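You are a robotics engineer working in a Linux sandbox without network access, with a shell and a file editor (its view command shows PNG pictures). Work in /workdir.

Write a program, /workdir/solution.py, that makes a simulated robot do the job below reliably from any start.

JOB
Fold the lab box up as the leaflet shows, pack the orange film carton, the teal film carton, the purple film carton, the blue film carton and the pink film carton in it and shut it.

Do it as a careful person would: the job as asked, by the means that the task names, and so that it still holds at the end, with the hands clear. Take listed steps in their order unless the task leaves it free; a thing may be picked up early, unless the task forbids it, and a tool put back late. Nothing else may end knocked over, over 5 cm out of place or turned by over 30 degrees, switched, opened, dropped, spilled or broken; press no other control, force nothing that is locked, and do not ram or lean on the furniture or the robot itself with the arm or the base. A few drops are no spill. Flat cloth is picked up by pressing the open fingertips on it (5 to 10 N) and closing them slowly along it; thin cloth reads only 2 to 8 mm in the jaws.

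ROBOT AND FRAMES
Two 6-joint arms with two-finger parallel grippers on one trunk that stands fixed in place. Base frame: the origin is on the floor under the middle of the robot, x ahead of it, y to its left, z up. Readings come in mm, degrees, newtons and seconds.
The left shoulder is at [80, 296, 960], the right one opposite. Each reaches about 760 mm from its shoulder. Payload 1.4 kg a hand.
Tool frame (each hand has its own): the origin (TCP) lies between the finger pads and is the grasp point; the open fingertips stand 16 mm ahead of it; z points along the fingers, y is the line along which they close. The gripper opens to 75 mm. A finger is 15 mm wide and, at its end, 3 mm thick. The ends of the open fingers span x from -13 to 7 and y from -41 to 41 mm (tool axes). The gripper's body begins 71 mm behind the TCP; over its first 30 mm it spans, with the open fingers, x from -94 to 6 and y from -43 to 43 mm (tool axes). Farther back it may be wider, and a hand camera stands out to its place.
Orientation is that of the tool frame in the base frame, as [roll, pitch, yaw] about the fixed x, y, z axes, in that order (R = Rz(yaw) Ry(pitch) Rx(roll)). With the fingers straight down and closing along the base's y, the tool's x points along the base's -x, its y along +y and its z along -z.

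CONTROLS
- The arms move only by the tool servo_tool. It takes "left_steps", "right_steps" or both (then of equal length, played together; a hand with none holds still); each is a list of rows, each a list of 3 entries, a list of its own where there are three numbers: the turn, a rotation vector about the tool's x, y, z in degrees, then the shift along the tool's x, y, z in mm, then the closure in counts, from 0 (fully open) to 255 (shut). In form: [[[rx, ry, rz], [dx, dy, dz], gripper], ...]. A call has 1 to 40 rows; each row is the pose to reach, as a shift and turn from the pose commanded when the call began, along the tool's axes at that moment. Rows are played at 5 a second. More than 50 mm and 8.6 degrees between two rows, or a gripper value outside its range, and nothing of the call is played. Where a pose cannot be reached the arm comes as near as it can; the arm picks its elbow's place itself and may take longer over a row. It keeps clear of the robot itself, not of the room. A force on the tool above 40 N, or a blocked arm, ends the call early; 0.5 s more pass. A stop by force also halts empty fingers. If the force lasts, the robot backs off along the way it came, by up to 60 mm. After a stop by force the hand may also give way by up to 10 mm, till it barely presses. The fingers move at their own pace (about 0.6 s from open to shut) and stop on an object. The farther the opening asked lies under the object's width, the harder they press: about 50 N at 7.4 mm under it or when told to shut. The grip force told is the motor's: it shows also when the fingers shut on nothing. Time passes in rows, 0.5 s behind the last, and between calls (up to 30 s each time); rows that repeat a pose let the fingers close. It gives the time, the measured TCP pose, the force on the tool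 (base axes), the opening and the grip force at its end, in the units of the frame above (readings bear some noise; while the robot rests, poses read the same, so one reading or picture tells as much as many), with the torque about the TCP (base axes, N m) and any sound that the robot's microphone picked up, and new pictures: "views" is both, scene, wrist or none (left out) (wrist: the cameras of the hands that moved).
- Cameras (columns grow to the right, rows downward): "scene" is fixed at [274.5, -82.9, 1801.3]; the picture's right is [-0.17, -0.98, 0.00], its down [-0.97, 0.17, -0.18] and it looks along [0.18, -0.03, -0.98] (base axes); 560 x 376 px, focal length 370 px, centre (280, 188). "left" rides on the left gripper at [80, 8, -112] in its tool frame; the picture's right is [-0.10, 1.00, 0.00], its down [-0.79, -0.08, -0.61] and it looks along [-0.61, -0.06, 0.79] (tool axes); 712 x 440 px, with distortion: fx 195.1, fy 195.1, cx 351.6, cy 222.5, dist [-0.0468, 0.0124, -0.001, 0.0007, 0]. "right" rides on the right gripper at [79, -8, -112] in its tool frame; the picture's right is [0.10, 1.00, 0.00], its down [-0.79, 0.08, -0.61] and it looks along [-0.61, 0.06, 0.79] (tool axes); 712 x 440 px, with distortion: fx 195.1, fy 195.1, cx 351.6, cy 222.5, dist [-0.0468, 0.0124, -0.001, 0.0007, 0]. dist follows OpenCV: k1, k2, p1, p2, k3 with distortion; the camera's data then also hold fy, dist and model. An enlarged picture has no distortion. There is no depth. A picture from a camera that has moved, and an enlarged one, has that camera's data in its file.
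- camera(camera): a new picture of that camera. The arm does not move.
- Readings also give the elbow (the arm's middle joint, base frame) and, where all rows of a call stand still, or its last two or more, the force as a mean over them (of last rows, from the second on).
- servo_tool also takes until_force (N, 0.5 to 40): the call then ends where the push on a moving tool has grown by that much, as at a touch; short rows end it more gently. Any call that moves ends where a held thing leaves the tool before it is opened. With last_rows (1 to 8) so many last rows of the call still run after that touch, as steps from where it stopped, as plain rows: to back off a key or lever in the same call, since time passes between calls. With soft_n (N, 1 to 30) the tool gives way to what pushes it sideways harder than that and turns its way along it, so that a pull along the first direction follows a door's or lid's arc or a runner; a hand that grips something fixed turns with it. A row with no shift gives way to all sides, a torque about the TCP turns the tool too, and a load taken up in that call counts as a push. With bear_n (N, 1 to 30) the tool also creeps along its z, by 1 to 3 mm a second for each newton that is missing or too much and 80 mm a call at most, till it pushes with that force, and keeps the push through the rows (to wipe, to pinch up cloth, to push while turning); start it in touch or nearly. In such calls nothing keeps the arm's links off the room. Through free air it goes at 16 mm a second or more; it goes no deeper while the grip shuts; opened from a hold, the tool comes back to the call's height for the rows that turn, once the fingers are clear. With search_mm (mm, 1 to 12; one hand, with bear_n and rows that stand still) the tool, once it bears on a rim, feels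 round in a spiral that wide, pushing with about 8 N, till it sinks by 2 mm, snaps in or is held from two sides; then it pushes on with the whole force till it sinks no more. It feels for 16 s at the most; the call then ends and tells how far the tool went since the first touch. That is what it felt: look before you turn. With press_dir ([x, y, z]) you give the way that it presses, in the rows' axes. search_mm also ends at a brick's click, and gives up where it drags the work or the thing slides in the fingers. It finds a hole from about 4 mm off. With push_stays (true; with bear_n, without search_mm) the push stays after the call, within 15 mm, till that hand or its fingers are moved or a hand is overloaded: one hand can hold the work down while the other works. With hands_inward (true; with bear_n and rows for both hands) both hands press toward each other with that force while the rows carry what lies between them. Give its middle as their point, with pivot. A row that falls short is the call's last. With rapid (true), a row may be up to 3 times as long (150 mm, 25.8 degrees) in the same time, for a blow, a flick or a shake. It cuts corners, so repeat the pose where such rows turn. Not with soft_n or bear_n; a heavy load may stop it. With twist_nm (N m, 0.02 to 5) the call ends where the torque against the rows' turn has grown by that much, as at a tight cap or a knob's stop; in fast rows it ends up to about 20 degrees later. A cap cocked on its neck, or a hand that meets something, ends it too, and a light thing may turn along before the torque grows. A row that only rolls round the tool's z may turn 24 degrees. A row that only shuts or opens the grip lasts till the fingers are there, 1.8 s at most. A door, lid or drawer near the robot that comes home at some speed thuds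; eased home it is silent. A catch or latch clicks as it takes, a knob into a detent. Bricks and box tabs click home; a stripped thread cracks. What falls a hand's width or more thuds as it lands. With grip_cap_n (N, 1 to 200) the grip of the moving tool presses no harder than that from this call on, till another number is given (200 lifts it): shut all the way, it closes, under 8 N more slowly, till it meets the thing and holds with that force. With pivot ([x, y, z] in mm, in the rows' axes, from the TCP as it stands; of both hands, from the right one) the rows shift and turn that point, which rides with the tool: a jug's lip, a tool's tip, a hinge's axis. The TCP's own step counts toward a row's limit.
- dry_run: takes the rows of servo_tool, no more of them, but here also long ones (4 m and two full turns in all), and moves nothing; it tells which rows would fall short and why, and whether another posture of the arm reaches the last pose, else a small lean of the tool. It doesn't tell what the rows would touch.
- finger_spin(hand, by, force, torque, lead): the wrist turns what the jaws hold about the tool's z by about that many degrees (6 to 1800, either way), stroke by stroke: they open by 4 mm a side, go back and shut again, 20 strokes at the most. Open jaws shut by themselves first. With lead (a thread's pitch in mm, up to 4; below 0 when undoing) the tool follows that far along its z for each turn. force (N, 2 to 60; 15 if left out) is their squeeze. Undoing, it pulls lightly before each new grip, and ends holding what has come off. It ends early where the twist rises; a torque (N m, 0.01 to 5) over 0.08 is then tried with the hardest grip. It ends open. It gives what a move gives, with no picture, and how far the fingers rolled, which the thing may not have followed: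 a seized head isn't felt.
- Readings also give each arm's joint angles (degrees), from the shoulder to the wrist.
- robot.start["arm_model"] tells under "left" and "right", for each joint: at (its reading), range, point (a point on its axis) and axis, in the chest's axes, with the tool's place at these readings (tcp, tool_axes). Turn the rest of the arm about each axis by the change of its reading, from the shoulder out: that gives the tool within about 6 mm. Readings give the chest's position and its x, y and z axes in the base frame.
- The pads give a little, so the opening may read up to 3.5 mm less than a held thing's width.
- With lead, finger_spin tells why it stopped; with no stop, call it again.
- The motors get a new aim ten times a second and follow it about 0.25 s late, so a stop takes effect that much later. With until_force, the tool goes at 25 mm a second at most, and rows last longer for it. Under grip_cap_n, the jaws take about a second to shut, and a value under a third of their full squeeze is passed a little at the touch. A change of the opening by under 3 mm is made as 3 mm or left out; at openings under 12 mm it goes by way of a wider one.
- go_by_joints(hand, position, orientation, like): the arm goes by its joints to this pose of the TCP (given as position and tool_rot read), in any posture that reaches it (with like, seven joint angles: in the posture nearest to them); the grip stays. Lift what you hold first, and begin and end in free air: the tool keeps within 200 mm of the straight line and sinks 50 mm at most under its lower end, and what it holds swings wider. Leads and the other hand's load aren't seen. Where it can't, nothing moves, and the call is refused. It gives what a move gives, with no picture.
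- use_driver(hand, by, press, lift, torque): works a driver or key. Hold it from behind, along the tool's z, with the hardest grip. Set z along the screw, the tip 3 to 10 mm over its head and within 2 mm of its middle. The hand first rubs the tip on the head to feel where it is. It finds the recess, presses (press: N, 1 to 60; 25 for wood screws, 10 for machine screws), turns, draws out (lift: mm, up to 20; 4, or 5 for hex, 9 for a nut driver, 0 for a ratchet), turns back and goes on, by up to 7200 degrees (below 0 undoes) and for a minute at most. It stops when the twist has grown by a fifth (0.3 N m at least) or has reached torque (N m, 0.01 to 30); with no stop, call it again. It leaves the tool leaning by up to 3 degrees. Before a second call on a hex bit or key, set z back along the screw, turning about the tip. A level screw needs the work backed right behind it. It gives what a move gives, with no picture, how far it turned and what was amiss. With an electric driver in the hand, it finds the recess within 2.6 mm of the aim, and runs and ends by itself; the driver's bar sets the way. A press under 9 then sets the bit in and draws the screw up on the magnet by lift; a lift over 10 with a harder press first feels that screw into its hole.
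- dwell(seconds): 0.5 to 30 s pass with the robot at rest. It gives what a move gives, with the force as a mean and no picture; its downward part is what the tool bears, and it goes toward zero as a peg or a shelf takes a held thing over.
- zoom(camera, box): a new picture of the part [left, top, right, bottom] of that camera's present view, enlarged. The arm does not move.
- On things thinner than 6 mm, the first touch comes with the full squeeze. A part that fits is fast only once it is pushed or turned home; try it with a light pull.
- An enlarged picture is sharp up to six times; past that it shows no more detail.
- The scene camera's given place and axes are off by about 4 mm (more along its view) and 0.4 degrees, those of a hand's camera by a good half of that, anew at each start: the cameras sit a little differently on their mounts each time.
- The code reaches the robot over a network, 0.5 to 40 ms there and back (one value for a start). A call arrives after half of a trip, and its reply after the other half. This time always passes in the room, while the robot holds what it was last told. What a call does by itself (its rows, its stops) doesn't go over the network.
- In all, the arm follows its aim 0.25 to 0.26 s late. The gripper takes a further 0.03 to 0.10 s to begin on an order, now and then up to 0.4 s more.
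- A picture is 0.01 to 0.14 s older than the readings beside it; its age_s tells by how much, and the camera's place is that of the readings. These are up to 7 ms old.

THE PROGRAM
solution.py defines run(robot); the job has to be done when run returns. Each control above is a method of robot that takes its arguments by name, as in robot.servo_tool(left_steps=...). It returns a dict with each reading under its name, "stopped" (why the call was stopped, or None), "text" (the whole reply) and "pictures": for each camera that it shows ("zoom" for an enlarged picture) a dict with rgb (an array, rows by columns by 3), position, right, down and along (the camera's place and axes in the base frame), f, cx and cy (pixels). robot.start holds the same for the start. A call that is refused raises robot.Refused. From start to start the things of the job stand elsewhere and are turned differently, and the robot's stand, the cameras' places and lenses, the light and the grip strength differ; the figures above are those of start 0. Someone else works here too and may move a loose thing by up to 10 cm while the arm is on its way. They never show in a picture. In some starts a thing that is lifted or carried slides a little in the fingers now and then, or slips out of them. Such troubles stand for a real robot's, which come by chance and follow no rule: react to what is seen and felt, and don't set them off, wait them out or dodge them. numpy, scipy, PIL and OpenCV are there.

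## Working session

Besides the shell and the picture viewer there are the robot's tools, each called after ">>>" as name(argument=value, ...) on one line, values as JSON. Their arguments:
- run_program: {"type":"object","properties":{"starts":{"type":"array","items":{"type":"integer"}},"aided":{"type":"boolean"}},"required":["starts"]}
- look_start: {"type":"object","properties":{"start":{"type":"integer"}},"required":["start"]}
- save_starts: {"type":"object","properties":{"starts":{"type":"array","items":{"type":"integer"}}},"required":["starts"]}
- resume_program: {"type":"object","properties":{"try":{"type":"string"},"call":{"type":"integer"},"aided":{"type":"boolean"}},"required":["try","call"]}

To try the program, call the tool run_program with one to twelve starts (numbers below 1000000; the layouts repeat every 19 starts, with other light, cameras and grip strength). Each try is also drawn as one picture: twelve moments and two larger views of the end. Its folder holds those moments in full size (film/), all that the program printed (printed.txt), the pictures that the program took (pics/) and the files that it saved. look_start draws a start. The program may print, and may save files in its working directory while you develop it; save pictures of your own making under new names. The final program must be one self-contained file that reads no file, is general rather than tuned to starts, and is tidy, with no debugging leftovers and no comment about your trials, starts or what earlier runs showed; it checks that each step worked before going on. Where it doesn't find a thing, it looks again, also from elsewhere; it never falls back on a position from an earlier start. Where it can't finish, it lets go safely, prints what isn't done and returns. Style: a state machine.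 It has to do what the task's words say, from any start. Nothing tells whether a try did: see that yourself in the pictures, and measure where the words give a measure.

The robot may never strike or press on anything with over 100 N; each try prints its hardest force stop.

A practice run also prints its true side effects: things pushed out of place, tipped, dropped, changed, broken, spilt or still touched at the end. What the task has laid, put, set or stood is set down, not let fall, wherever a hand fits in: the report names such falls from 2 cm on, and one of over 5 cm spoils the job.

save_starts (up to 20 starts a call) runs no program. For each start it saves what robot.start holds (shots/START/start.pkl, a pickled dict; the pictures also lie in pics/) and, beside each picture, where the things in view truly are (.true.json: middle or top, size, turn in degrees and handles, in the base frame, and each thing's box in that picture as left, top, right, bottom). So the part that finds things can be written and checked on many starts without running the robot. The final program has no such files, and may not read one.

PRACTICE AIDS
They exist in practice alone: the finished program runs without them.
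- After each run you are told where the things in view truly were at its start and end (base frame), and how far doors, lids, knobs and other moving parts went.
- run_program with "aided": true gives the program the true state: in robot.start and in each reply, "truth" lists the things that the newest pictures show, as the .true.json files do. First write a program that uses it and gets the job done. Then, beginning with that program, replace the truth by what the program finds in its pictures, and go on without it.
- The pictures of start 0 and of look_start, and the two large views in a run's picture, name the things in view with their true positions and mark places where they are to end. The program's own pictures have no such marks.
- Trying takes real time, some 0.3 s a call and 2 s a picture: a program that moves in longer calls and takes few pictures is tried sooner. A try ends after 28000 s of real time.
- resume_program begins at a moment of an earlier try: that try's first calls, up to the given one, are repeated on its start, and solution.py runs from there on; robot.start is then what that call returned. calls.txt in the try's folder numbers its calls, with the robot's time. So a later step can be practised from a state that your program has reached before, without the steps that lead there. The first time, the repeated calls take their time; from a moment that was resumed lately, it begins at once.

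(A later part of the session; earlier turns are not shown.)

>>> run_program(starts=[0,2,4], aided=true)

```text
start 0: the program ran to its end; ended at 188 s after 135 calls; force stops 0; side effects: none; picture: runs/105_start0/film.png
truly, at the start (base frame, mm): lab box middle [394.0, 88.0, 741.0], turned 159.0 degrees; orange film carton middle [564.0, 309.0, 754.0], turned -103.0 degrees; lab box inside top [393.0, 86.0, 743.0], turned 159.0 degrees; teal film carton middle [630.0, 189.0, 754.0], turned -91.0 degrees; purple film carton middle [604.0, 58.0, 754.0], turned 5.0 degrees; blue film carton middle [562.0, -58.0, 758.0], turned 20.0 degrees; pink film carton middle [727.0, -179.0, 758.0], turned 44.0 degrees; lab box right front ear middle [333.0, 222.0, 741.0], turned to -0.0 degrees (shut 90.0, open 0.0); lab box right side middle [296.0, 126.0, 741.0], turned to -0.0 degrees (shut 90.0, open 0.0); lab box front wall middle [431.0, 182.0, 741.0], turned to -0.0 degrees (shut 90.0, open 0.0); lab box wall top middle [441.0, 207.0, 741.0], turned to -0.0 degrees (shut 90.0, open 0.0); lab box inner wall middle [450.0, 233.0, 741.0], turned to 0.0 degrees (shut 90.0, open 0.0); lab box right back ear middle [259.0, 33.0, 741.0], turned to 0.0 degrees (shut 90.0, open 0.0); lab box left front ear middle [530.0, 145.0, 741.0], turned to -0.0 degrees (shut 90.0, open 0.0); lab box back wall middle [357.0, -6.0, 741.0], turned to -0.0 degrees (shut 90.0, open 0.0); lab box left side middle [492.0, 50.0, 741.0], turned to -0.0 degrees (shut 90.0, open 0.0)
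truly, at the end (base frame, mm): lab box middle [394.0, 88.0, 741.0], turned 159.0 degrees; orange film carton middle [564.0, 309.0, 754.0], turned -103.0 degrees; lab box inside top [393.0, 86.0, 743.0], turned 159.0 degrees; teal film carton middle [272.0, 414.0, 754.0], turned 90.0 degrees; purple film carton middle [543.0, -204.0, 754.0], turned -75.0 degrees; blue film carton middle [552.0, -111.0, 758.0], turned 0.0 degrees; pink film carton middle [727.0, -179.0, 758.0], turned 44.0 degrees; lab box left lid wing middle [410.0, -132.0, 741.0], turned to 0.0 degrees (shut 90.0, open 0.0); lab box left back ear middle [456.0, -44.0, 741.0], turned to 0.0 degrees (shut 90.0, open 0.0); lab box right front ear middle [333.0, 222.0, 741.0], turned to -0.0 degrees (shut 90.0, open 0.0); lab box lid middle [323.0, -95.0, 741.0], turned to -0.0 degrees (shut 90.0, open 0.0); lab box left side middle [492.0, 50.0, 741.0], turned to -0.0 degrees (shut 90.0, open 0.0); lab box lid flap middle [290.0, -180.0, 741.0], turned to 0.0 degrees (shut 90.0, open 0.0); lab box inner wall middle [450.0, 233.0, 741.0], turned to 0.0 degrees (shut 90.0, open 0.0); lab box wall top middle [441.0, 207.0, 741.0], turned to -0.0 degrees (shut 90.0, open 0.0); lab box front wall middle [431.0, 182.0, 741.0], turned to -0.0 degrees (shut 90.0, open 0.0)
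truly, parts that move: lab box right front ear turns from 90 (shut) to 0 (open) degrees: -0 at the start, -0 to -0 on the way, -0 at the end; lab box right side turns from 90 (shut) to 0 (open) degrees: -0 at the start, -0 to -0 on the way, -0 at the end; lab box front wall turns from 90 (shut) to 0 (open) degrees: -0 at the start, -0 to -0 on the way, -0 at the end; lab box wall top turns from 90 (shut) to 0 (open) degrees: -0 at the start, -0 to -0 on the way, -0 at the end; lab box inner wall turns from 90 (shut) to 0 (open) degrees: 0 at the start, 0 to 0 on the way, 0 at the end; lab box right back ear turns from 90 (shut) to 0 (open) degrees: 0 at the start, 0 to 0 on the way, 0 at the end; lab box left front ear turns from 90 (shut) to 0 (open) degrees: -0 at the start, -0 to -0 on the way, -0 at the end; lab box back wall turns from 90 (shut) to 0 (open) degrees: -0 at the start, -0 to -0 on the way, -0 at the end

start 2: the program ran to its end; ended at 308 s after 224 calls; force stops 0; side effects: none; picture: runs/105_start2/film.png
truly, at the start (base frame, mm): lab box middle [422.0, -67.0, 741.0], turned 167.0 degrees; orange film carton middle [570.0, 229.0, 754.0], turned -51.0 degrees; lab box inside top [422.0, -68.0, 743.0], turned 167.0 degrees; teal film carton middle [655.0, 147.0, 754.0], turned 85.0 degrees; purple film carton middle [631.0, 19.0, 754.0], turned 16.0 degrees; blue film carton middle [611.0, -170.0, 758.0], turned -50.0 degrees; pink film carton middle [720.0, -283.0, 758.0], turned -173.0 degrees; green-dotted cap middle [320.0, 485.0, 746.0], turned 90.0 degrees; green-taped lens middle [415.0, 515.0, 773.0], turned -105.0 degrees; grey lens cup middle [320.0, 575.0, 750.0], turned 90.0 degrees; yellow-dotted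 cap middle [415.0, 425.0, 746.0], turned 90.0 degrees; blue-taped lens middle [415.0, 610.0, 769.0], turned -80.0 degrees; lab box lid flap middle [358.0, -347.0, 741.0], turned to 0.0 degrees (shut 90.0, open 0.0); white-taped lens middle [515.0, 515.0, 776.0], turned -95.0 degrees; blue-dotted cap middle [510.0, 425.0, 746.0], turned 90.0 degrees; lab box right lid wing middle [285.0, -240.0, 741.0], turned to 0.0 degrees (shut 90.0, open 0.0)
truly, at the end (base frame, mm): lab box middle [422.0, -67.0, 741.0], turned 167.0 degrees; orange film carton middle [301.0, 404.0, 754.0], turned -29.0 degrees; lab box inside top [422.0, -68.0, 743.0], turned 167.0 degrees; teal film carton middle [674.0, 145.0, 754.0], turned 83.0 degrees; purple film carton middle [631.0, 19.0, 754.0], turned 16.0 degrees; blue film carton middle [611.0, -170.0, 758.0], turned -50.0 degrees; pink film carton middle [720.0, -283.0, 758.0], turned -173.0 degrees; lab box lid flap middle [358.0, -347.0, 741.0], turned to 0.0 degrees (shut 90.0, open 0.0); lab box right lid wing middle [285.0, -240.0, 741.0], turned to 0.0 degrees (shut 90.0, open 0.0); lab box lid middle [379.0, -258.0, 741.0], turned to 0.0 degrees (shut 90.0, open 0.0); yellow-dotted cap middle [415.0, 425.0, 746.0], turned 90.0 degrees; lab box left lid wing middle [471.0, -282.0, 741.0], turned to 0.0 degrees (shut 90.0, open 0.0); lab box back wall middle [400.0, -165.0, 741.0], turned to -0.0 degrees (shut 90.0, open 0.0); lab box right back ear middle [297.0, -141.0, 741.0], turned to 0.0 degrees (shut 90.0, open 0.0); green-dotted cap middle [320.0, 485.0, 746.0], turned 90.0 degrees; green-taped lens middle [415.0, 515.0, 773.0], turned -105.0 degrees
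truly, parts that move: lab box lid flap turns from 90 (shut) to 0 (open) degrees: 0 at the start, 0 to 0 on the way, 0 at the end; lab box right lid wing turns from 90 (shut) to 0 (open) degrees: 0 at the start, 0 to 0 on the way, 0 at the end; lab box right front ear turns from 90 (shut) to 0 (open) degrees: -0 at the start, -0 to -0 on the way, -0 at the end; lab box inner wall turns from 90 (shut) to 0 (open) degrees: 0 at the start, 0 to 0 on the way, 0 at the end; lab box lid turns from 90 (shut) to 0 (open) degrees: 0 at the start, 0 to 0 on the way, 0 at the end; lab box right back ear turns from 90 (shut) to 0 (open) degrees: 0 at the start, 0 to 0 on the way, 0 at the end; lab box back wall turns from 90 (shut) to 0 (open) degrees: -0 at the start, -0 to -0 on the way, -0 at the end; lab box left lid wing turns from 90 (shut) to 0 (open) degrees: 0 at the start, 0 to 0 on the way, 0 at the end
Not done: 'clear space' and all that follows it, because the teal carton slipped out.

start 4: the program ran to its end; ended at 165 s after 125 calls; force stops 0; side effects: none; picture: runs/105_start4/film.png
truly, at the start (base frame, mm): lab box middle [332.0, 152.0, 741.0], turned -179.0 degrees; orange film carton middle [531.0, 87.0, 754.0], turned 21.0 degrees; lab box inside top [332.0, 151.0, 743.0], turned -179.0 degrees; teal film carton middle [627.0, 211.0, 754.0], turned -11.0 degrees; purple film carton middle [522.0, 15.0, 754.0], turned -11.0 degrees; blue film carton middle [504.0, -87.0, 758.0], turned -10.0 degrees; pink film carton middle [524.0, -216.0, 758.0], turned 40.0 degrees; lab box right side middle [226.0, 151.0, 741.0], turned to -0.0 degrees (shut 90.0, open 0.0); lab box back wall middle [333.0, 52.0, 741.0], turned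 to -0.0 degrees (shut 90.0, open 0.0); lab box right back ear middle [228.0, 51.0, 741.0], turned to 0.0 degrees (shut 90.0, open 0.0); lab box front wall middle [331.0, 253.0, 741.0], turned to -0.0 degrees (shut 90.0, open 0.0); lab box left side middle [437.0, 154.0, 741.0], turned to -0.0 degrees (shut 90.0, open 0.0); lab box right front ear middle [225.0, 253.0, 741.0], turned to -0.0 degrees (shut 90.0, open 0.0); lab box wall top middle [330.0, 280.0, 741.0], turned to -0.0 degrees (shut 90.0, open 0.0); lab box left back ear middle [438.0, 53.0, 741.0], turned to 0.0 degrees (shut 90.0, open 0.0); lab box inner wall middle [330.0, 307.0, 741.0], turned to 0.0 degrees (shut 90.0, open 0.0)
truly, at the end (base frame, mm): lab box middle [332.0, 152.0, 741.0], turned -179.0 degrees; orange film carton middle [295.0, 406.0, 754.0], turned -28.0 degrees; lab box inside top [332.0, 151.0, 743.0], turned -179.0 degrees; teal film carton middle [627.0, 211.0, 754.0], turned -11.0 degrees; purple film carton middle [550.0, 111.0, 754.0], turned -15.0 degrees; blue film carton middle [504.0, -87.0, 758.0], turned -10.0 degrees; pink film carton middle [524.0, -216.0, 758.0], turned 40.0 degrees; lab box left lid wing middle [430.0, -46.0, 741.0], turned to 0.0 degrees (shut 90.0, open 0.0); lab box left back ear middle [438.0, 53.0, 741.0], turned to 0.0 degrees (shut 90.0, open 0.0); lab box lid middle [334.0, -44.0, 741.0], turned to 0.0 degrees (shut 90.0, open 0.0); lab box lid flap middle [335.0, -135.0, 741.0], turned to 0.0 degrees (shut 90.0, open 0.0); lab box inner wall middle [330.0, 307.0, 741.0], turned to 0.0 degrees (shut 90.0, open 0.0); lab box wall top middle [330.0, 280.0, 741.0], turned to -0.0 degrees (shut 90.0, open 0.0); lab box front wall middle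 [331.0, 253.0, 741.0], turned to -0.0 degrees (shut 90.0, open 0.0); leaflet middle [719.0, -56.0, 873.0], turned -93.0 degrees; lab box back wall middle [333.0, 52.0, 741.0], turned to -0.0 degrees (shut 90.0, open 0.0)
truly, parts that move: lab box right side turns from 90 (shut) to 0 (open) degrees: -0 at the start, -0 to -0 on the way, -0 at the end; lab box back wall turns from 90 (shut) to 0 (open) degrees: -0 at the start, -0 to -0 on the way, -0 at the end; lab box right back ear turns from 90 (shut) to 0 (open) degrees: 0 at the start, 0 to 0 on the way, 0 at the end; lab box front wall turns from 90 (shut) to 0 (open) degrees: -0 at the start, -0 to -0 on the way, -0 at the end; lab box left side turns from 90 (shut) to 0 (open) degrees: -0 at the start, -0 to -0 on the way, -0 at the end; lab box right front ear turns from 90 (shut) to 0 (open) degrees: -0 at the start, -0 to -0 on the way, -0 at the end; lab box wall top turns from 90 (shut) to 0 (open) degrees: -0 at the start, -0 to -0 on the way, -0 at the end; lab box left back ear turns from 90 (shut) to 0 (open) degrees: 0 at the start, 0 to 0 on the way, 0 at the end
```

```bash
cd /workdir && ./lg . 1500
```

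```text
== 105_start0
box [-1 0 0] [-1 0] [-3 -2] [-4 1] [-4 1] [-2 0]
# clear_space 66 66 blue r c28 [558 -57 20];
put 84 True [544 -112 740 0] [8 1 0 0] 84 teal l c27 [627 187 90];
held 96 [0. 0. 0.] [0. 0. 0.] [-1 7 -8 0] 1
held 100 [2. 0. 0.] [0. 0. 0.] [3 3 -11 0] 2 108 purple l c28 [600 59 5]; -> no 51.9 111 purple r c38 [622 -33 7];
held 123 [0. 0. 0.] [0. 0. 0.] [4 -1 -9 0] 1
held 126 [0. 0. 0.] [0. 0. 0.] [4 -1 -11 -1] 2
put 134 True [544 -196 740 -75] [7 -3 0 0] {TIGHT joint travel x2, TIGHT joint settle x3, TIGHT joint pick x2, TIGHT joint set_jaws x1}
# place_blank 134
END 135 t=187
== 105_start2
box [-1 1 0] [-2 -2] [-5 -4] [-3 1] [-7 1] [-9 4]
# clear_space 66 66 orange l c15 [568 227 -50];
held 77 [0. 0. 0.] [0. 0. 0.] [9 1 -8 -1] 2
put 85 True [292 404 740 -30] [8 4 0 1] 85 teal l c78 [650 143 -97];
TROUBLE 93 the teal carton slipped out clear_space>pick>in_hand 120 teal l c78 [656 143 77];
TROUBLE 132 the teal carton slipped out clear_space>pick>in_hand 159 teal l c78 [660 143 78];
TROUBLE 171 the teal carton slipped out clear_space>pick>in_hand 198 teal l c78 [666 144 76];
TROUBLE 210 the teal carton slipped out clear_space>pick>in_hand
TROUBLE 217 None
END 224 t=307 {TIGHT joint travel x1}
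== 105_start4
box [0 0 0] [-1 2] [-1 -1] [-1 3] [-3 1] [0 2]
# clear_space 66 66 orange l c15 [530 89 16];
held 74 [0. 0. 0.] [0. 0. 0.] [-3 -1 -9 -1] 1
held 77 [0. 0. 0.] [0. 0. 0.] [3 2 -9 0] 0 85 purple l c15 [521 18 -12]; -> no 51.7 92 purple l c15 [524 17 -11]; -> no 51.7 95 blue r c0 [501 -86 -9]; -> no 60.9 100 blue r c0 [515 -89 -11]; -> no 60.9 103 blue r c15 [520 -95 -11]; -> no 60.9 106 blue r c0 [503 -83 -9]; -> no 60.9 109 blue r c0 [517 -92 -11]; -> no 60.9 112 blue r c15 [521 -94 -10]; -> no 60.9 115 blue r c0 [503 -84 -9]; -> no 60.9 118 blue r c15 [518 -92 -11]; -> no 60.9 121 blue r c0 [503 -83 -10]; -> no 60.9
END 125 t=164 {TIGHT joint travel x10}
```

```bash
cd /workdir && wc -l src/*.py && cat mk && cat src/m_pack.py
```

```text
   128 src/a_geom.py
   126 src/b_model.py
    41 src/c_picture.py
    34 src/d_tips.py
   116 src/dev0.py
    48 src/dev1.py
     6 src/e1.py
    22 src/e2.py
    13 src/e3.py
    26 src/e4.py
    18 src/e5.py
     4 src/e6.py
    12 src/e7.py
    19 src/e8.py
   150 src/e_fit.py
   191 src/f_motion.py
   190 src/g_sight.py
    64 src/h_cartons.py
   345 src/k_fold.py
   229 src/m_pack.py
    16 src/s1.py
   268 src/x1.py
     2 src/x2.py
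     9 src/x3.py
   239 src/z_job.py
  2316 total
#!/bin/bash
# ./mk 'STOP="x";FROM="074_start5@100"' [extra.py]
cd /workdir; cat src/[a-z]_*.py src/dev0.py src/dev1.py > solution.py; echo "$1" >> solution.py; [ -n "$2" ] && cat src/$2.py >> solution.py; python3 -m py_compile solution.py


# ---------------------------------------------------------------- handling the cartons

ROBOT_FRONT = np.array([(x, y, z) for x in (130, 166) for y in range(-380, 381, 10) for z in (817, 841, 865)], float)
# In the box, in the order of packing: where a carton is lowered, where it is slid to, and its yaw.
PLACES = {LONG: [((-30, -15), (-44, -33), 90), ((30, -15), (44, -33), 90), ((0, -15), (0, -33), 90)],
          SHORT: [((22, 31), (32, 31), 0), ((-38, 31), (-32, 31), 0)]}


def corners_of(name, T):
    return apply(T, CUBE * CARTONS[name][0])


def hand_fits(arm, T, opening, obstacles):
    """Whether the arm reaches a pose, and the hand is clear there of the table and of these points."""
    return (arm.reaches(T) and apply(T, [(112, -24, -100), (112, 24, -100)])[:, 2].min() > TABLE + 16
            and not any_inside(hand_solids(T, opening, True), obstacles))


class Grasp:
    """A way to hold a carton: the tool's pose in the carton's frame."""

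    def __init__(self, size, hand, flip, pitch, lean, along, gap):
        self.hand, self.opening, self.exact = hand, size[1] + gap + abs(lean) / 3, lean == 0 and abs(pitch) <= 15 and along == 0
        depth = 17 if self.exact else size[2] * 0.7 - abs(lean) / 7
        turn = rot("z", flip) @ rot("x", lean) @ rot("y", -pitch)
        self.pose = Aim(np.eye(4), (along, 0, size[2] - depth + 5), turn, 0, (0, 0, 11)).pose
        self.cost = abs(pitch) + 3 * abs(lean) + 2 * abs(along) + 3 * (24 - gap)


GRASPS = {size: sorted((Grasp(size, *choice) for choice in product(
    HANDS, (0, 180), (0, 15, 28, 38, -15, -25), (0, 9, -9, 17, -17, 26, -26, 32, -32), (0, 16, -16), (24, 12))), key=lambda grasp: grasp.cost)
    for size in (LONG, SHORT)}


class Packer:
    SURVEY = (((340, 100, 1000), 8), ((400, 190, 980), 25), ((420, 60, 930), 25))   # places and pitches to look from

    def __init__(self, rig, sight):
        self.rig, self.sight = rig, sight
        self.cartons, self.packed, self.table = {}, [], None
        self.load = None   # the hand, the carton in it and the carton's pose in the tool's frame
        self.lost = set()

    def camera_view(self, hand):
        arm = self.rig.arms[hand]
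        return self.rig.picture(hand), arm.pose @ arm.mount

    def survey_aims(self, hand):
        return [Aim(np.eye(4), np.multiply(place, (1, SIDE[hand], 1)), tilt(hand, pitch=pitch), WIDEST)
                for place, pitch in self.SURVEY]

    def take_turn(self, hand):
        self.rig.rest(other_hand(hand), self.clear_height())

    def clear_height(self):
        return max(edge_points(self.sight.state)[:, 2].max() - TABLE + 35, 90)

    def search(self, names):
        """Look all over the table for cartons."""
        if not names:
            return
        views = []
        for hand in HANDS:
            self.take_turn(hand)
            for aim in self.survey_aims(hand):
                self.rig.travel(hand, aim, self.clear_height())
                views.append(self.camera_view(hand))
        for name in names:
            T = find_carton(views, name)
            if T is None:
                raise Trouble(f"the {name} carton is not to be seen")
            self.cartons[name] = T
            self.lost.discard(name)

    def obstacles(self, name, state=None):
        """Points on all that a hand must not touch while it works on this carton, with the box in that state."""
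        state = self.sight.state if state is None else state
        top = np.array(list(product(np.linspace(-0.5, 0.5, 13), np.linspace(-0.5, 0.5, 6), [1])))
        lid = apply(panel_places(state)[PANEL_NAMES.index("lid")], list(product(range(-60, 61, 20), range(-250, -100, 20), [CARD])))
        return np.vstack([ROBOT_FRONT, self.table.obstacles, edge_points(state)[::2], lid,
                          *[apply(T, top * CARTONS[other][0]) for other, T in self.cartons.items() if other != name]])

    def fits(self, grasp, T, obstacles, opening=None):
        tool = T @ grasp.pose
        return all(hand_fits(self.rig.arms[grasp.hand], U, opening or grasp.opening, obstacles)
                   for U in (tool, shift(0, 0, 30) @ tool, tool @ shift(0, 0, -36)))

    def free_spots(self, name, barred, near):
        """Poses on the bare table, outside the barred cells and off the other cartons; the nearest first."""
        others = footprint([corners_of(other, T) for other, T in self.cartons.items() if other != name])
        free, spots = np.uint8(self.table.free & ~barred & ~widened(others, 14)), []
        for yaw in range(-90, 90, 15):
            shape = footprint([corners_of(name, pose(rot("z", yaw)))], np.full(2, -12 * CELL), (25, 25))
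            room = cv2.erode(free, np.uint8(shape))[::3, ::3] > 0
            spots += [(x, y, yaw) for x, y, _ in GRID[::3, ::3][room]]
        return [on_table(*spot) for spot in sorted(spots, key=near)]

    def handy(self, name, open_box):
        """A test of whether a hand could take a carton from a pose into the box, once that is in this state."""
        size, obstacles = CARTONS[name][0], self.obstacles(name, open_box)
        inside = on_table(*open_box[PLACE]) @ pose(rot("z", PLACES[size][0][2]))
        grasps = [grasp for grasp in GRASPS[size] if grasp.exact and grasp.cost < 20
                  and self.rig.arms[grasp.hand].reaches(inside @ grasp.pose)]
        return lambda T: any(self.fits(grasp, T, obstacles) for grasp in grasps)

    def plan_move(self, name, barred, open_box):
        """A grasp, and a free spot that is handy for packing."""
        size, T, obstacles, handy = CARTONS[name][0], self.cartons[name], self.obstacles(name), self.handy(name, open_box)
        for grasp in islice((grasp for grasp in GRASPS[size] if self.fits(grasp, T, obstacles)), 8):
            x, y, _ = arm_base(grasp.hand)
            spots = self.free_spots(name, barred | (GRID[..., 1] * SIDE[grasp.hand] < -150),
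                                    lambda spot: np.hypot(spot[0] - x, spot[1] - y) + 0.5 * np.hypot(*(spot[:2] - T[:2, 3])))
            for spot in spots[:400]:
                if self.fits(grasp, spot, obstacles, size[1] + 12) and handy(spot):
                    return grasp, spot
        return None

    def place_in_box(self, name):
        size = CARTONS[name][0]
        *places, yaw = PLACES[size][sum(CARTONS[other][0] == size for other in self.packed)]
        return [self.sight.box @ pose(rot("z", yaw), (*place, CARD)) for place in places]

    def plan_packing(self, name):
        """A grasp that also fits into the box, and the half turn that the carton is to get there."""
        size, obstacles, places = CARTONS[name][0], self.obstacles(name), self.place_in_box(name)
        for grasp, turn in product(GRASPS[size], (pose(), pose(rot("z", 180)))):
            if (grasp.exact and self.fits(grasp, self.cartons[name], obstacles)
                    and self.fits(grasp, shift(0, 0, 25) @ places[0] @ turn, obstacles, size[1])
                    and all(self.rig.arms[grasp.hand].reaches(place @ turn @ grasp.pose, 5) for place in places)):
                return grasp, turn
        return None

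    def settle(self, hand, T, opening):
        """Move to a pose, and make up for what the readings then show to be missing."""
        arm, missing = self.rig.arms[hand], np.zeros(3)
        for _ in range(3):
            self.rig.move(hand, Aim.of(shift(*missing) @ T, opening), pace=10)
            error = apply(T, TIP) - apply(arm.pose, TIP)
            if np.linalg.norm(error[:2]) < 1.5:
                break
            missing += 0.8 * error
        return shift(missing[0], missing[1], 0)

    def pick(self, name, grasp):
        """Take a carton up. Returns its pose in the tool's frame, or None if it no longer lies as planned."""
        hand, arm, planned = grasp.hand, self.rig.arms[grasp.hand], self.cartons[name]
        self.take_turn(hand)
        self.rig.travel(hand, Aim.of(arm.raised(planned @ grasp.pose @ shift(0, 0, -50), 70), grasp.opening), self.clear_height())
        seen = [(like, T) for like, T in sightings(*self.camera_view(hand), name)
                if like > 0.4 and np.linalg.norm((T - planned)[:3, 3]) < 130]
        if not seen:
            self.search([name])
            return None
        T = max(seen, key=lambda sighting: sighting[0])[1]
        T = self.cartons[name] = T if T[:3, 0] @ planned[:3, 0] > 0 else T @ pose(rot("z", 180))
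        if np.linalg.norm((T - planned)[:3, 3]) > 10 or not self.fits(grasp, T, self.obstacles(name)):
            return None
        lead = self.settle(hand, T @ grasp.pose @ shift(0, 0, -36), grasp.opening)
        self.rig.move(hand, *[Aim.of(lead @ T @ grasp.pose, grasp.opening)] * 2, pace=6)
        if arm.pose[2, 3] - arm.aim.pose[2, 3] > 10:
            return None
        self.rig.set_jaws(hand, 0, rows=8, grip_cap_n=8)
        width = CARTONS[name][0][1]
        if not width - 5 < arm.opening < width + 9:
            self.rig.set_jaws(hand, grasp.opening, grip_cap_n=200)
            return None
        self.load = hand, name, inverse(grasp.pose)
        self.rig.move(hand, Aim.of(shift(0, 0, 30) @ arm.aim.pose, 0), Aim.of(arm.raised(arm.aim.pose, 70), 0), pace=10)
        return self.in_hand(hand, name, inverse(grasp.pose))

    def in_hand(self, hand, name, held):
        """Measure how far a carton has slid along the fingers."""
        arm, picture = self.rig.arms[hand], self.rig.picture(hand)
        if arm.opening < 15:
            raise Trouble(f"the {name} carton slipped out")
        fits = [fit_carton(picture, arm.mount, name, reaches, lambda p: held @ shift(p[0], 0, 0), [(0.1,)])
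                for _, reaches in colour_patches(picture, name)[-1:]]
        return next((T for like, T in fits if like > 0.5), held)

    def put(self, hand, name, held, lowered, final):
        """Lower a held carton, slide it to its final pose and let go. Returns False if it comes down on something."""
        arm, tool = self.rig.arms[hand], inverse(held)
        lead = self.settle(hand, shift(0, 0, 52 if lowered is not final else 30) @ lowered @ tool, 0)
        self.rig.move(hand, Aim.of(lead @ shift(0, 0, 4) @ lowered @ tool, 0), pace=6)
        if arm.pose[2, 3] - arm.aim.pose[2, 3] > 10:
            return False
        self.rig.move(hand, *[Aim.of(lead @ shift(0, 0, up) @ final @ tool, 0) for up in (3, -4, -4)], pace=4)
        self.load, self.cartons[name] = None, final
        self.rig.set_jaws(hand, arm.opening + 7, grip_cap_n=200)
        self.rig.move(hand, Aim.of(shift(0, 0, 35) @ arm.aim.pose, arm.aim.opening), pace=7)
        return True

    def lay_down(self, spot):
        hand, name, held = self.load
        self.rig.travel(hand, Aim.of(self.rig.arms[hand].raised(spot @ inverse(held), 70), 0), self.clear_height())
        if not self.put(hand, name, self.in_hand(hand, name, held), spot, spot):
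            raise Trouble(f"the {name} carton came down on something")

    def unload(self):
        """After trouble: lay a carton that is still held back where it lay, or note that it is lost."""
        if self.load:
            hand, name, _ = self.load
            arm = self.rig.arms[hand]
            self.lost.add(name)
            try:
                self.rig.set_jaws(hand, 0, rows=8)
                if arm.opening > 20:
                    self.lay_down(self.cartons[name])
            finally:
                self.load = None

    def move(self, name, grasp, spot):
        if self.pick(name, grasp) is not None:
            self.lay_down(spot)

    def pack(self, name, grasp, turn):
        hand, held = grasp.hand, self.pick(name, grasp)
        if held is None:
            return
        for _ in range(3):
            self.rig.travel(hand, Aim.of(self.rig.arms[hand].raised(self.place_in_box(name)[0] @ turn @ inverse(held), 90), 0), self.clear_height())
            self.sight.look(hand)
            held = self.in_hand(hand, name, held)
            if self.put(hand, name, held, *[place @ turn for place in self.place_in_box(name)]):
                self.packed.append(name)
                return
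        raise Trouble(f"the {name} carton does not go in")
```

```bash
cd /workdir && cat src/h_cartons.py src/z_job.py
```

```text
# ---------------------------------------------------------------- finding the cartons

LONG, SHORT = (75.0, 28.0, 28.0), (58.0, 37.0, 37.0)
# name: size, hue, tolerance of the hue, least saturation
CARTONS = {"orange": (LONG, 17, 10, 0.5), "teal": (LONG, 180, 22, 0.3), "purple": (LONG, 272, 26, 0.28),
           "blue": (SHORT, 222, 14, 0.42), "pink": (SHORT, 336, 22, 0.29)}
CUBE = np.array([(x, y, z) for x in (-0.5, 0.5) for y in (-0.5, 0.5) for z in (0, 1)])
COMPASS = np.array([rot("z", angle)[:2, 0] for angle in range(0, 360, 10)])


def colour_patches(picture, name):
    """For the largest patches of a carton's colour: the middle, and how far each reaches all round the compass."""
    _, hue, tolerance, saturation = CARTONS[name]
    hsv = cv2.cvtColor(cv2.GaussianBlur(picture.rgb, (0, 0), 0.8), cv2.COLOR_RGB2HSV)
    mask = (np.abs(wrap(hsv[..., 0] - hue)) < tolerance) & (hsv[..., 1] > saturation) & (hsv[..., 1] * hsv[..., 2] > 5)
    mask = cv2.morphologyEx(np.uint8(mask), cv2.MORPH_CLOSE, np.ones((3, 3)))
    contours = cv2.findContours(cv2.morphologyEx(mask, cv2.MORPH_OPEN, np.ones((3, 3))),
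                                cv2.RETR_EXTERNAL, cv2.CHAIN_APPROX_NONE)[0]
    return [(contour[:, 0].mean(0), (contour[:, 0] @ COMPASS.T).max(0) + 0.8)
            for contour in sorted(contours, key=cv2.contourArea)[-3:] if cv2.contourArea(contour) > 50]


def overhang(picture, camera, name, T, reaches):
    """By how many pixels a carton at T would stand out beyond a patch."""
    corners = picture.project(apply(inverse(camera) @ T, CUBE * CARTONS[name][0]))
    return (corners @ COMPASS.T).max(0) - reaches


def likeness(excess, reaches):
    """From 0 to 1. A carton may be partly hidden or in glare, but it cannot be smaller than its patch."""
    tolerance = 0.8 + 0.05 * reaches.mean()
    return np.exp(-(excess / tolerance) ** 2).mean() * np.exp(-(min(excess.min(), 0) / (3 * tolerance)) ** 2)


def fit_carton(picture, camera, name, reaches, placed, guesses):
    """The best likeness and pose among the poses placed(numbers), sought from each guess."""
    def misfit(numbers):
        excess = overhang(picture, camera, name, placed(numbers), reaches)
        return np.where(excess < 0, excess, np.sqrt(np.log1p(excess ** 2)))

    T = placed(min((least_squares(misfit, guess, max_nfev=25, ftol=1e-3) for guess in guesses), key=lambda fit: fit.cost).x)
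    return likeness(overhang(picture, camera, name, T, reaches), reaches), T


def sightings(picture, camera, name, base=0.0):
    """Likeness and pose for each patch, taken as that carton lying `base` mm above the table."""
    found = []
    for middle, reaches in colour_patches(picture, name):
        ray = camera[:3, :3] @ picture.rays(middle)[0]
        distance = (TABLE + base + CARTONS[name][0][2] / 2 - camera[2, 3]) / min(ray[2], -0.01)
        x, y, _ = camera[:3, 3] + distance * ray
        if distance < 650:
            found.append(fit_carton(picture, camera, name, reaches, lambda p: on_table(*p) @ shift(0, 0, base),
                                    [(x, y, yaw) for yaw in (-50, 10, 70)]))
    return found


def find_carton(views, name):
    """The pose on which several (picture, camera) agree best, or None."""
    found = [sighting for picture, camera in views for sighting in sightings(picture, camera, name)]
    support = [like + sum(other ** 2 for other, U in found if np.linalg.norm((T - U)[:3, 3]) < 12) for like, T in found]
    return found[np.argmax(support)][1] if max(support, default=0) > 0.9 else None


# ---------------------------------------------------------------- the job, as a state machine

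BLANK_AT, TRAY_AT, LID_AT, FAR_WING_AT, PACK_AT = (346, 45), (370, 40), (360, 100), (325, 100), (345, 20)
# Where the box and the hands come lower than a carton's top while the box is folded, as x and y ranges.
WORK_AREAS = (((150, 505), (-265, 230)), ((150, 538), (-80, 60)), ((230, 420), (230, 360)), ((150, 300), (-380, 0)))
OPEN_BOX = {"floor": 0, "back": 35, "lid": 0, "flap": 60}   # the creases that are not square while it is packed


class Job:
    """Each state does one step, checks it and names the next state. After trouble it is entered anew."""

    def __init__(self, robot):
        self.rig = Rig(robot)
        self.sight = Sight(self.rig)
        self.folder, self.packer = Folder(self.rig, self.sight), Packer(self.rig, self.sight)
        self.handled = []

    def run(self, state="survey"):
        troubles, reason = 0, "it took too many steps"
        for _ in range(90):
            try:
                state, troubles = getattr(self, state)(), 0
            except Trouble as trouble:
                troubles, reason = troubles + 1, trouble
                self.withdraw()
            if state == "done":
                print("The box is folded, packed and shut.")
                return
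            if troubles == 4:
                break
        self.withdraw()
        print(f"Not done: '{state.replace('_', ' ')}' and all that follows it, because {reason}.")

    def withdraw(self):
        """Put down what is held, let go of the box and take both hands away."""
        with suppress(Trouble):
            self.packer.unload()
        for hand in sorted(HANDS, key=lambda hand: -self.rig.arms[hand].aim.force[2]):
            arm = self.rig.arms[hand]
            for _ in range(3):
                with suppress(Trouble):
                    self.rig.move(hand, *[Aim.of(arm.pose, arm.opening + 14 * (arm.grip > 3 and arm.opening > 1))] * 4, grip_cap_n=200)
                    self.rig.rest(hand, self.packer.clear_height())
                    break

    def survey(self):
        """Find the blank and the cartons, and learn each arm's errors from views of the blank."""
        rig, sight, views = self.rig, self.sight, []
        for hand in HANDS:
            rig.jump(hand, pose(DOWN, (300, 300 * SIDE[hand], 980)))
        for hand in HANDS:
            overview, *others = self.packer.survey_aims(hand)
            for aim in (overview, *others):
                rig.travel(hand, aim)
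                if sight.look(hand, moved=0, turned_by=180):
                    views.append(sight.last)
                    break
            else:
                raise Trouble("the blank is not to be seen")
            self.measure_mount(hand)
            closer = [Aim(np.eye(4), np.multiply(place, (1, SIDE[hand], 1)), tilt(hand, *turn), WIDEST) for place, turn in (
                ((390, 70, 830), (0, -75)), ((350, 170, 850), (40, 0)), ((340, 110, 860), (15, 60)), ((330, 110, 880), (0, -20, 30)))]
            for aim in closer + others:
                rig.travel(hand, aim)
                if sight.look(hand, moved=0):
                    views.append(sight.last)
            rig.rest(hand)
        views = [(view, sight.redone(view, state)) for view, state in views]
        for name in CARTONS:
            self.packer.cartons[name] = find_carton([(view.picture, view.camera(state)) for view, state in views], name)
            if self.packer.cartons[name] is None:
                self.packer.search([name])
        self.packer.table = TableMap(views, panel_corners(sight.state), [corners_of(*item) for item in self.packer.cartons.items()])
        return "clear_space"

    def measure_mount(self, hand):
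        """Find the camera's place on the hand from its view of the fingertips over the card."""
        arm, found = self.rig.arms[hand], []
        for along in ((90, 60, 20) if hand == "left" else (-190, -150, -60)):
            x, y, _ = apply(self.sight.box, (20, along, 0))
            T = Aim(np.eye(4), (max(x - 45, 290), y, TABLE + 65), np.eye(3), WIDEST).pose
            self.rig.travel(hand, Aim.of(arm.raised(T, 0), WIDEST), 60)
            picture = Picture(self.rig.call("zoom", camera=hand, box=[275, 155, 430, 250])["pictures"]["zoom"])
            mount = mount_from_fingertips(picture, arm.mount, WIDEST)
            if mount is not None and np.linalg.norm(mount - arm.mount) < 10:
                found.append(mount)
        if found:
            arm.mount = np.median(found, axis=0)

    def blank_on_its_way(self):
        steps = np.repeat([self.sight.state], 8, axis=0)
        steps[:, PLACE] = np.linspace(self.sight.state[PLACE], (*BLANK_AT, 0), 8)
        return footprint([np.vstack(panel_corners(state)) for state in steps])

    def clear_space(self):
        """Move the cartons that lie where the box is to be folded, and those that it would put out of reach.
        A carton for which its hand finds no room is laid in the middle, for the other hand."""
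        packer, open_box = self.packer, self.sight.state.copy()
        open_box[PLACE], open_box[ANGLES] = (*PACK_AT, 0), [OPEN_BOX.get(name, 90) for name in PANELS]
        barred = footprint([list(product(*area)) for area in WORK_AREAS]) | widened(self.blank_on_its_way(), 10)
        middle = footprint([list(product((300, 450), (-80, 80)))])
        packer.search(list(packer.lost))
        in_the_way = [name for name, T in packer.cartons.items() if (footprint([corners_of(name, T)]) & barred).any()]
        awkward = [name for name, T in packer.cartons.items() if not packer.handy(name, open_box)(T)]
        for name, cells in [*product(in_the_way, [widened(barred, 8)]), *product(in_the_way, [~middle]),
                            *product(awkward, [widened(barred, 8)])]:
            plan = packer.plan_move(name, cells, open_box)
            if plan:
                packer.move(name, *plan)
                return "clear_space"
        if in_the_way:
            packer.lost.update(in_the_way)
            raise Trouble("there is no room to fold the box")
        return "place_blank"

    def place_blank(self):
        return "lift_sides" if self.folder.slide(*BLANK_AT) else "clear_space"

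    def lift_sides(self):
        self.rig.rest("right")
        self.folder.inspect("left", "tray")
        for name in ("far side", "near side"):
            self.folder.lift("left", name)
        return "fold_sides"

    def fold_sides(self):
        folder = self.folder
        for name, place, pinned in (("far side", BLANK_AT, (-8, 50, CARD)), ("near side", TRAY_AT, (25, 58, CARD))):
            if folder.angle(name) < 80:
                folder.slide(*place, tolerance=12)
                self.rig.rest("right")
                folder.hold("left", pinned, 36, -90, 25)
                folder.set_crease(name, 85, 156, folder.lay_over)
        return "fold_ears"

    def fold_ears(self):
        folder = self.folder
        for hand, holder, end in (("right", "left", "back"), ("left", "right", "front")):
            self.rig.rest(hand)
            folder.hold(holder, (-4, 50 * SIDE[holder], CARD), 33, -90)
            for name, top in ((f"far {end} ear", 130), (f"near {end} ear", 138)):
                folder.set_crease(name, 78, top, folder.swing_ear)
        for name in ("far side", "near side"):
            folder.set_crease(name, 82, 106, folder.nudge_side)
        return "roll_front_wall"

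    def roll_front_wall(self):
        folder, loose = self.folder, {"front": (10, 96)}
        if not self.rig.arms["right"].aim.force.any():
            folder.hold("right", (-4, -50, CARD), 33, -90)
        folder.inspect("left", "front", loose if folder.angle("front") > 20 else None)
        folder.lift("left", "inner", 11)
        clicks = self.rig.clicks
        folder.roll_front()
        folder.press_tabs(clicks)
        if self.rig.clicks > clicks:
            self.sight.expect({"rim": 88, "inner": 92})
        folder.inspect("left", "front", loose)
        if folder.angle("front") < 82:
            raise Trouble("the tabs do not hold")
        self.sight.expect({"front": 90, "rim": 88, "inner": 92, "far side": 90, "near side": 90,
                           "far front ear": 90, "near front ear": 90}, 1)
        return "square_back_ears"

    def square_back_ears(self):
        """The sides are firm now. The back wall can rise only if the ears are out of its way."""
        folder, ears = self.folder, ("far back ear", "near back ear")
        self.rig.rest("left")
        self.rig.rest("right")
        folder.hold("left", (0, 68, 49), 45, 0, 18)
        folder.inspect("right", "tray", {name: about(folder.angle(name), 20, 20) for name in ears})
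        for name, top in zip(ears, (133, 142)):
            folder.set_crease(name, 86, top, folder.swing_ear)
        return "crease_lid"

    def crease_lid(self):
        """Crease the flap and the wings while the lid still lies on the table."""
        folder = self.folder
        for place, panels in ((LID_AT, [("flap", 58, 112), ("near wing", 87, 150)]), (FAR_WING_AT, [("far wing", 87, 147)])):
            if all(folder.angle(name) > least - 6 for name, least, *_ in panels):
                continue
            folder.carry(*place)
            self.rig.rest("left")
            folder.inspect("right", "flap")
            for name, *_ in panels:
                folder.lift("right", name)
            self.rig.rest("right")
            folder.hold("left", (0, -150, CARD), 35, -20)
            for panel in panels:
                folder.set_crease(*panel, folder.lay_over)
        return "raise_back_wall"

    def raise_back_wall(self):
        self.folder.carry(*PACK_AT)
        self.folder.inspect("right", "near wing")
        self.rig.rest("right")
        self.folder.set_crease("back", 25, 90, self.folder.bend_back_wall)
        return "pack"

    def pack(self):
        """Pack one carton, the long ones first; or else lay one where it can be packed from."""
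        packer = self.packer
        packer.search(list(packer.lost))
        left = [name for name in CARTONS if name not in packer.packed]
        if not left:
            return "shut"
        due = [name for name in left if CARTONS[name][0] == CARTONS[left[0]][0]]
        barred = widened(footprint(panel_corners(self.sight.state)), 30)
        options = [(packer.pack, name, packer.plan_packing) for name in due]
        options += [(packer.move, name, lambda name: packer.plan_move(name, barred, self.sight.state))
                    for name in sorted(left, key=self.handled.count)]
        for act, name, planner in options:
            plan = planner(name)
            if plan:
                self.handled.append(name)
                act(name, *plan)
                return "pack"
        packer.lost.update(left)
        raise Trouble("a carton is out of reach")

    def shut(self):
        folder = self.folder
        self.rig.rest("right", OVER_LID)
        folder.tuck_flap(folder.bring_lid_over())
        folder.press_lid()
        self.rig.rest("right", OVER_LID)
        self.sight.expect({"back": 88, "flap": 85})
        folder.inspect("left", "front", {"lid": (10, 98)})
        self.rig.rest("left")
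        if folder.angle("lid") < 89:
            self.sight.expect({"back": 37})
            raise Trouble("the lid does not stay shut")
        return "done"


def run(robot):
    Job(robot).run()
```

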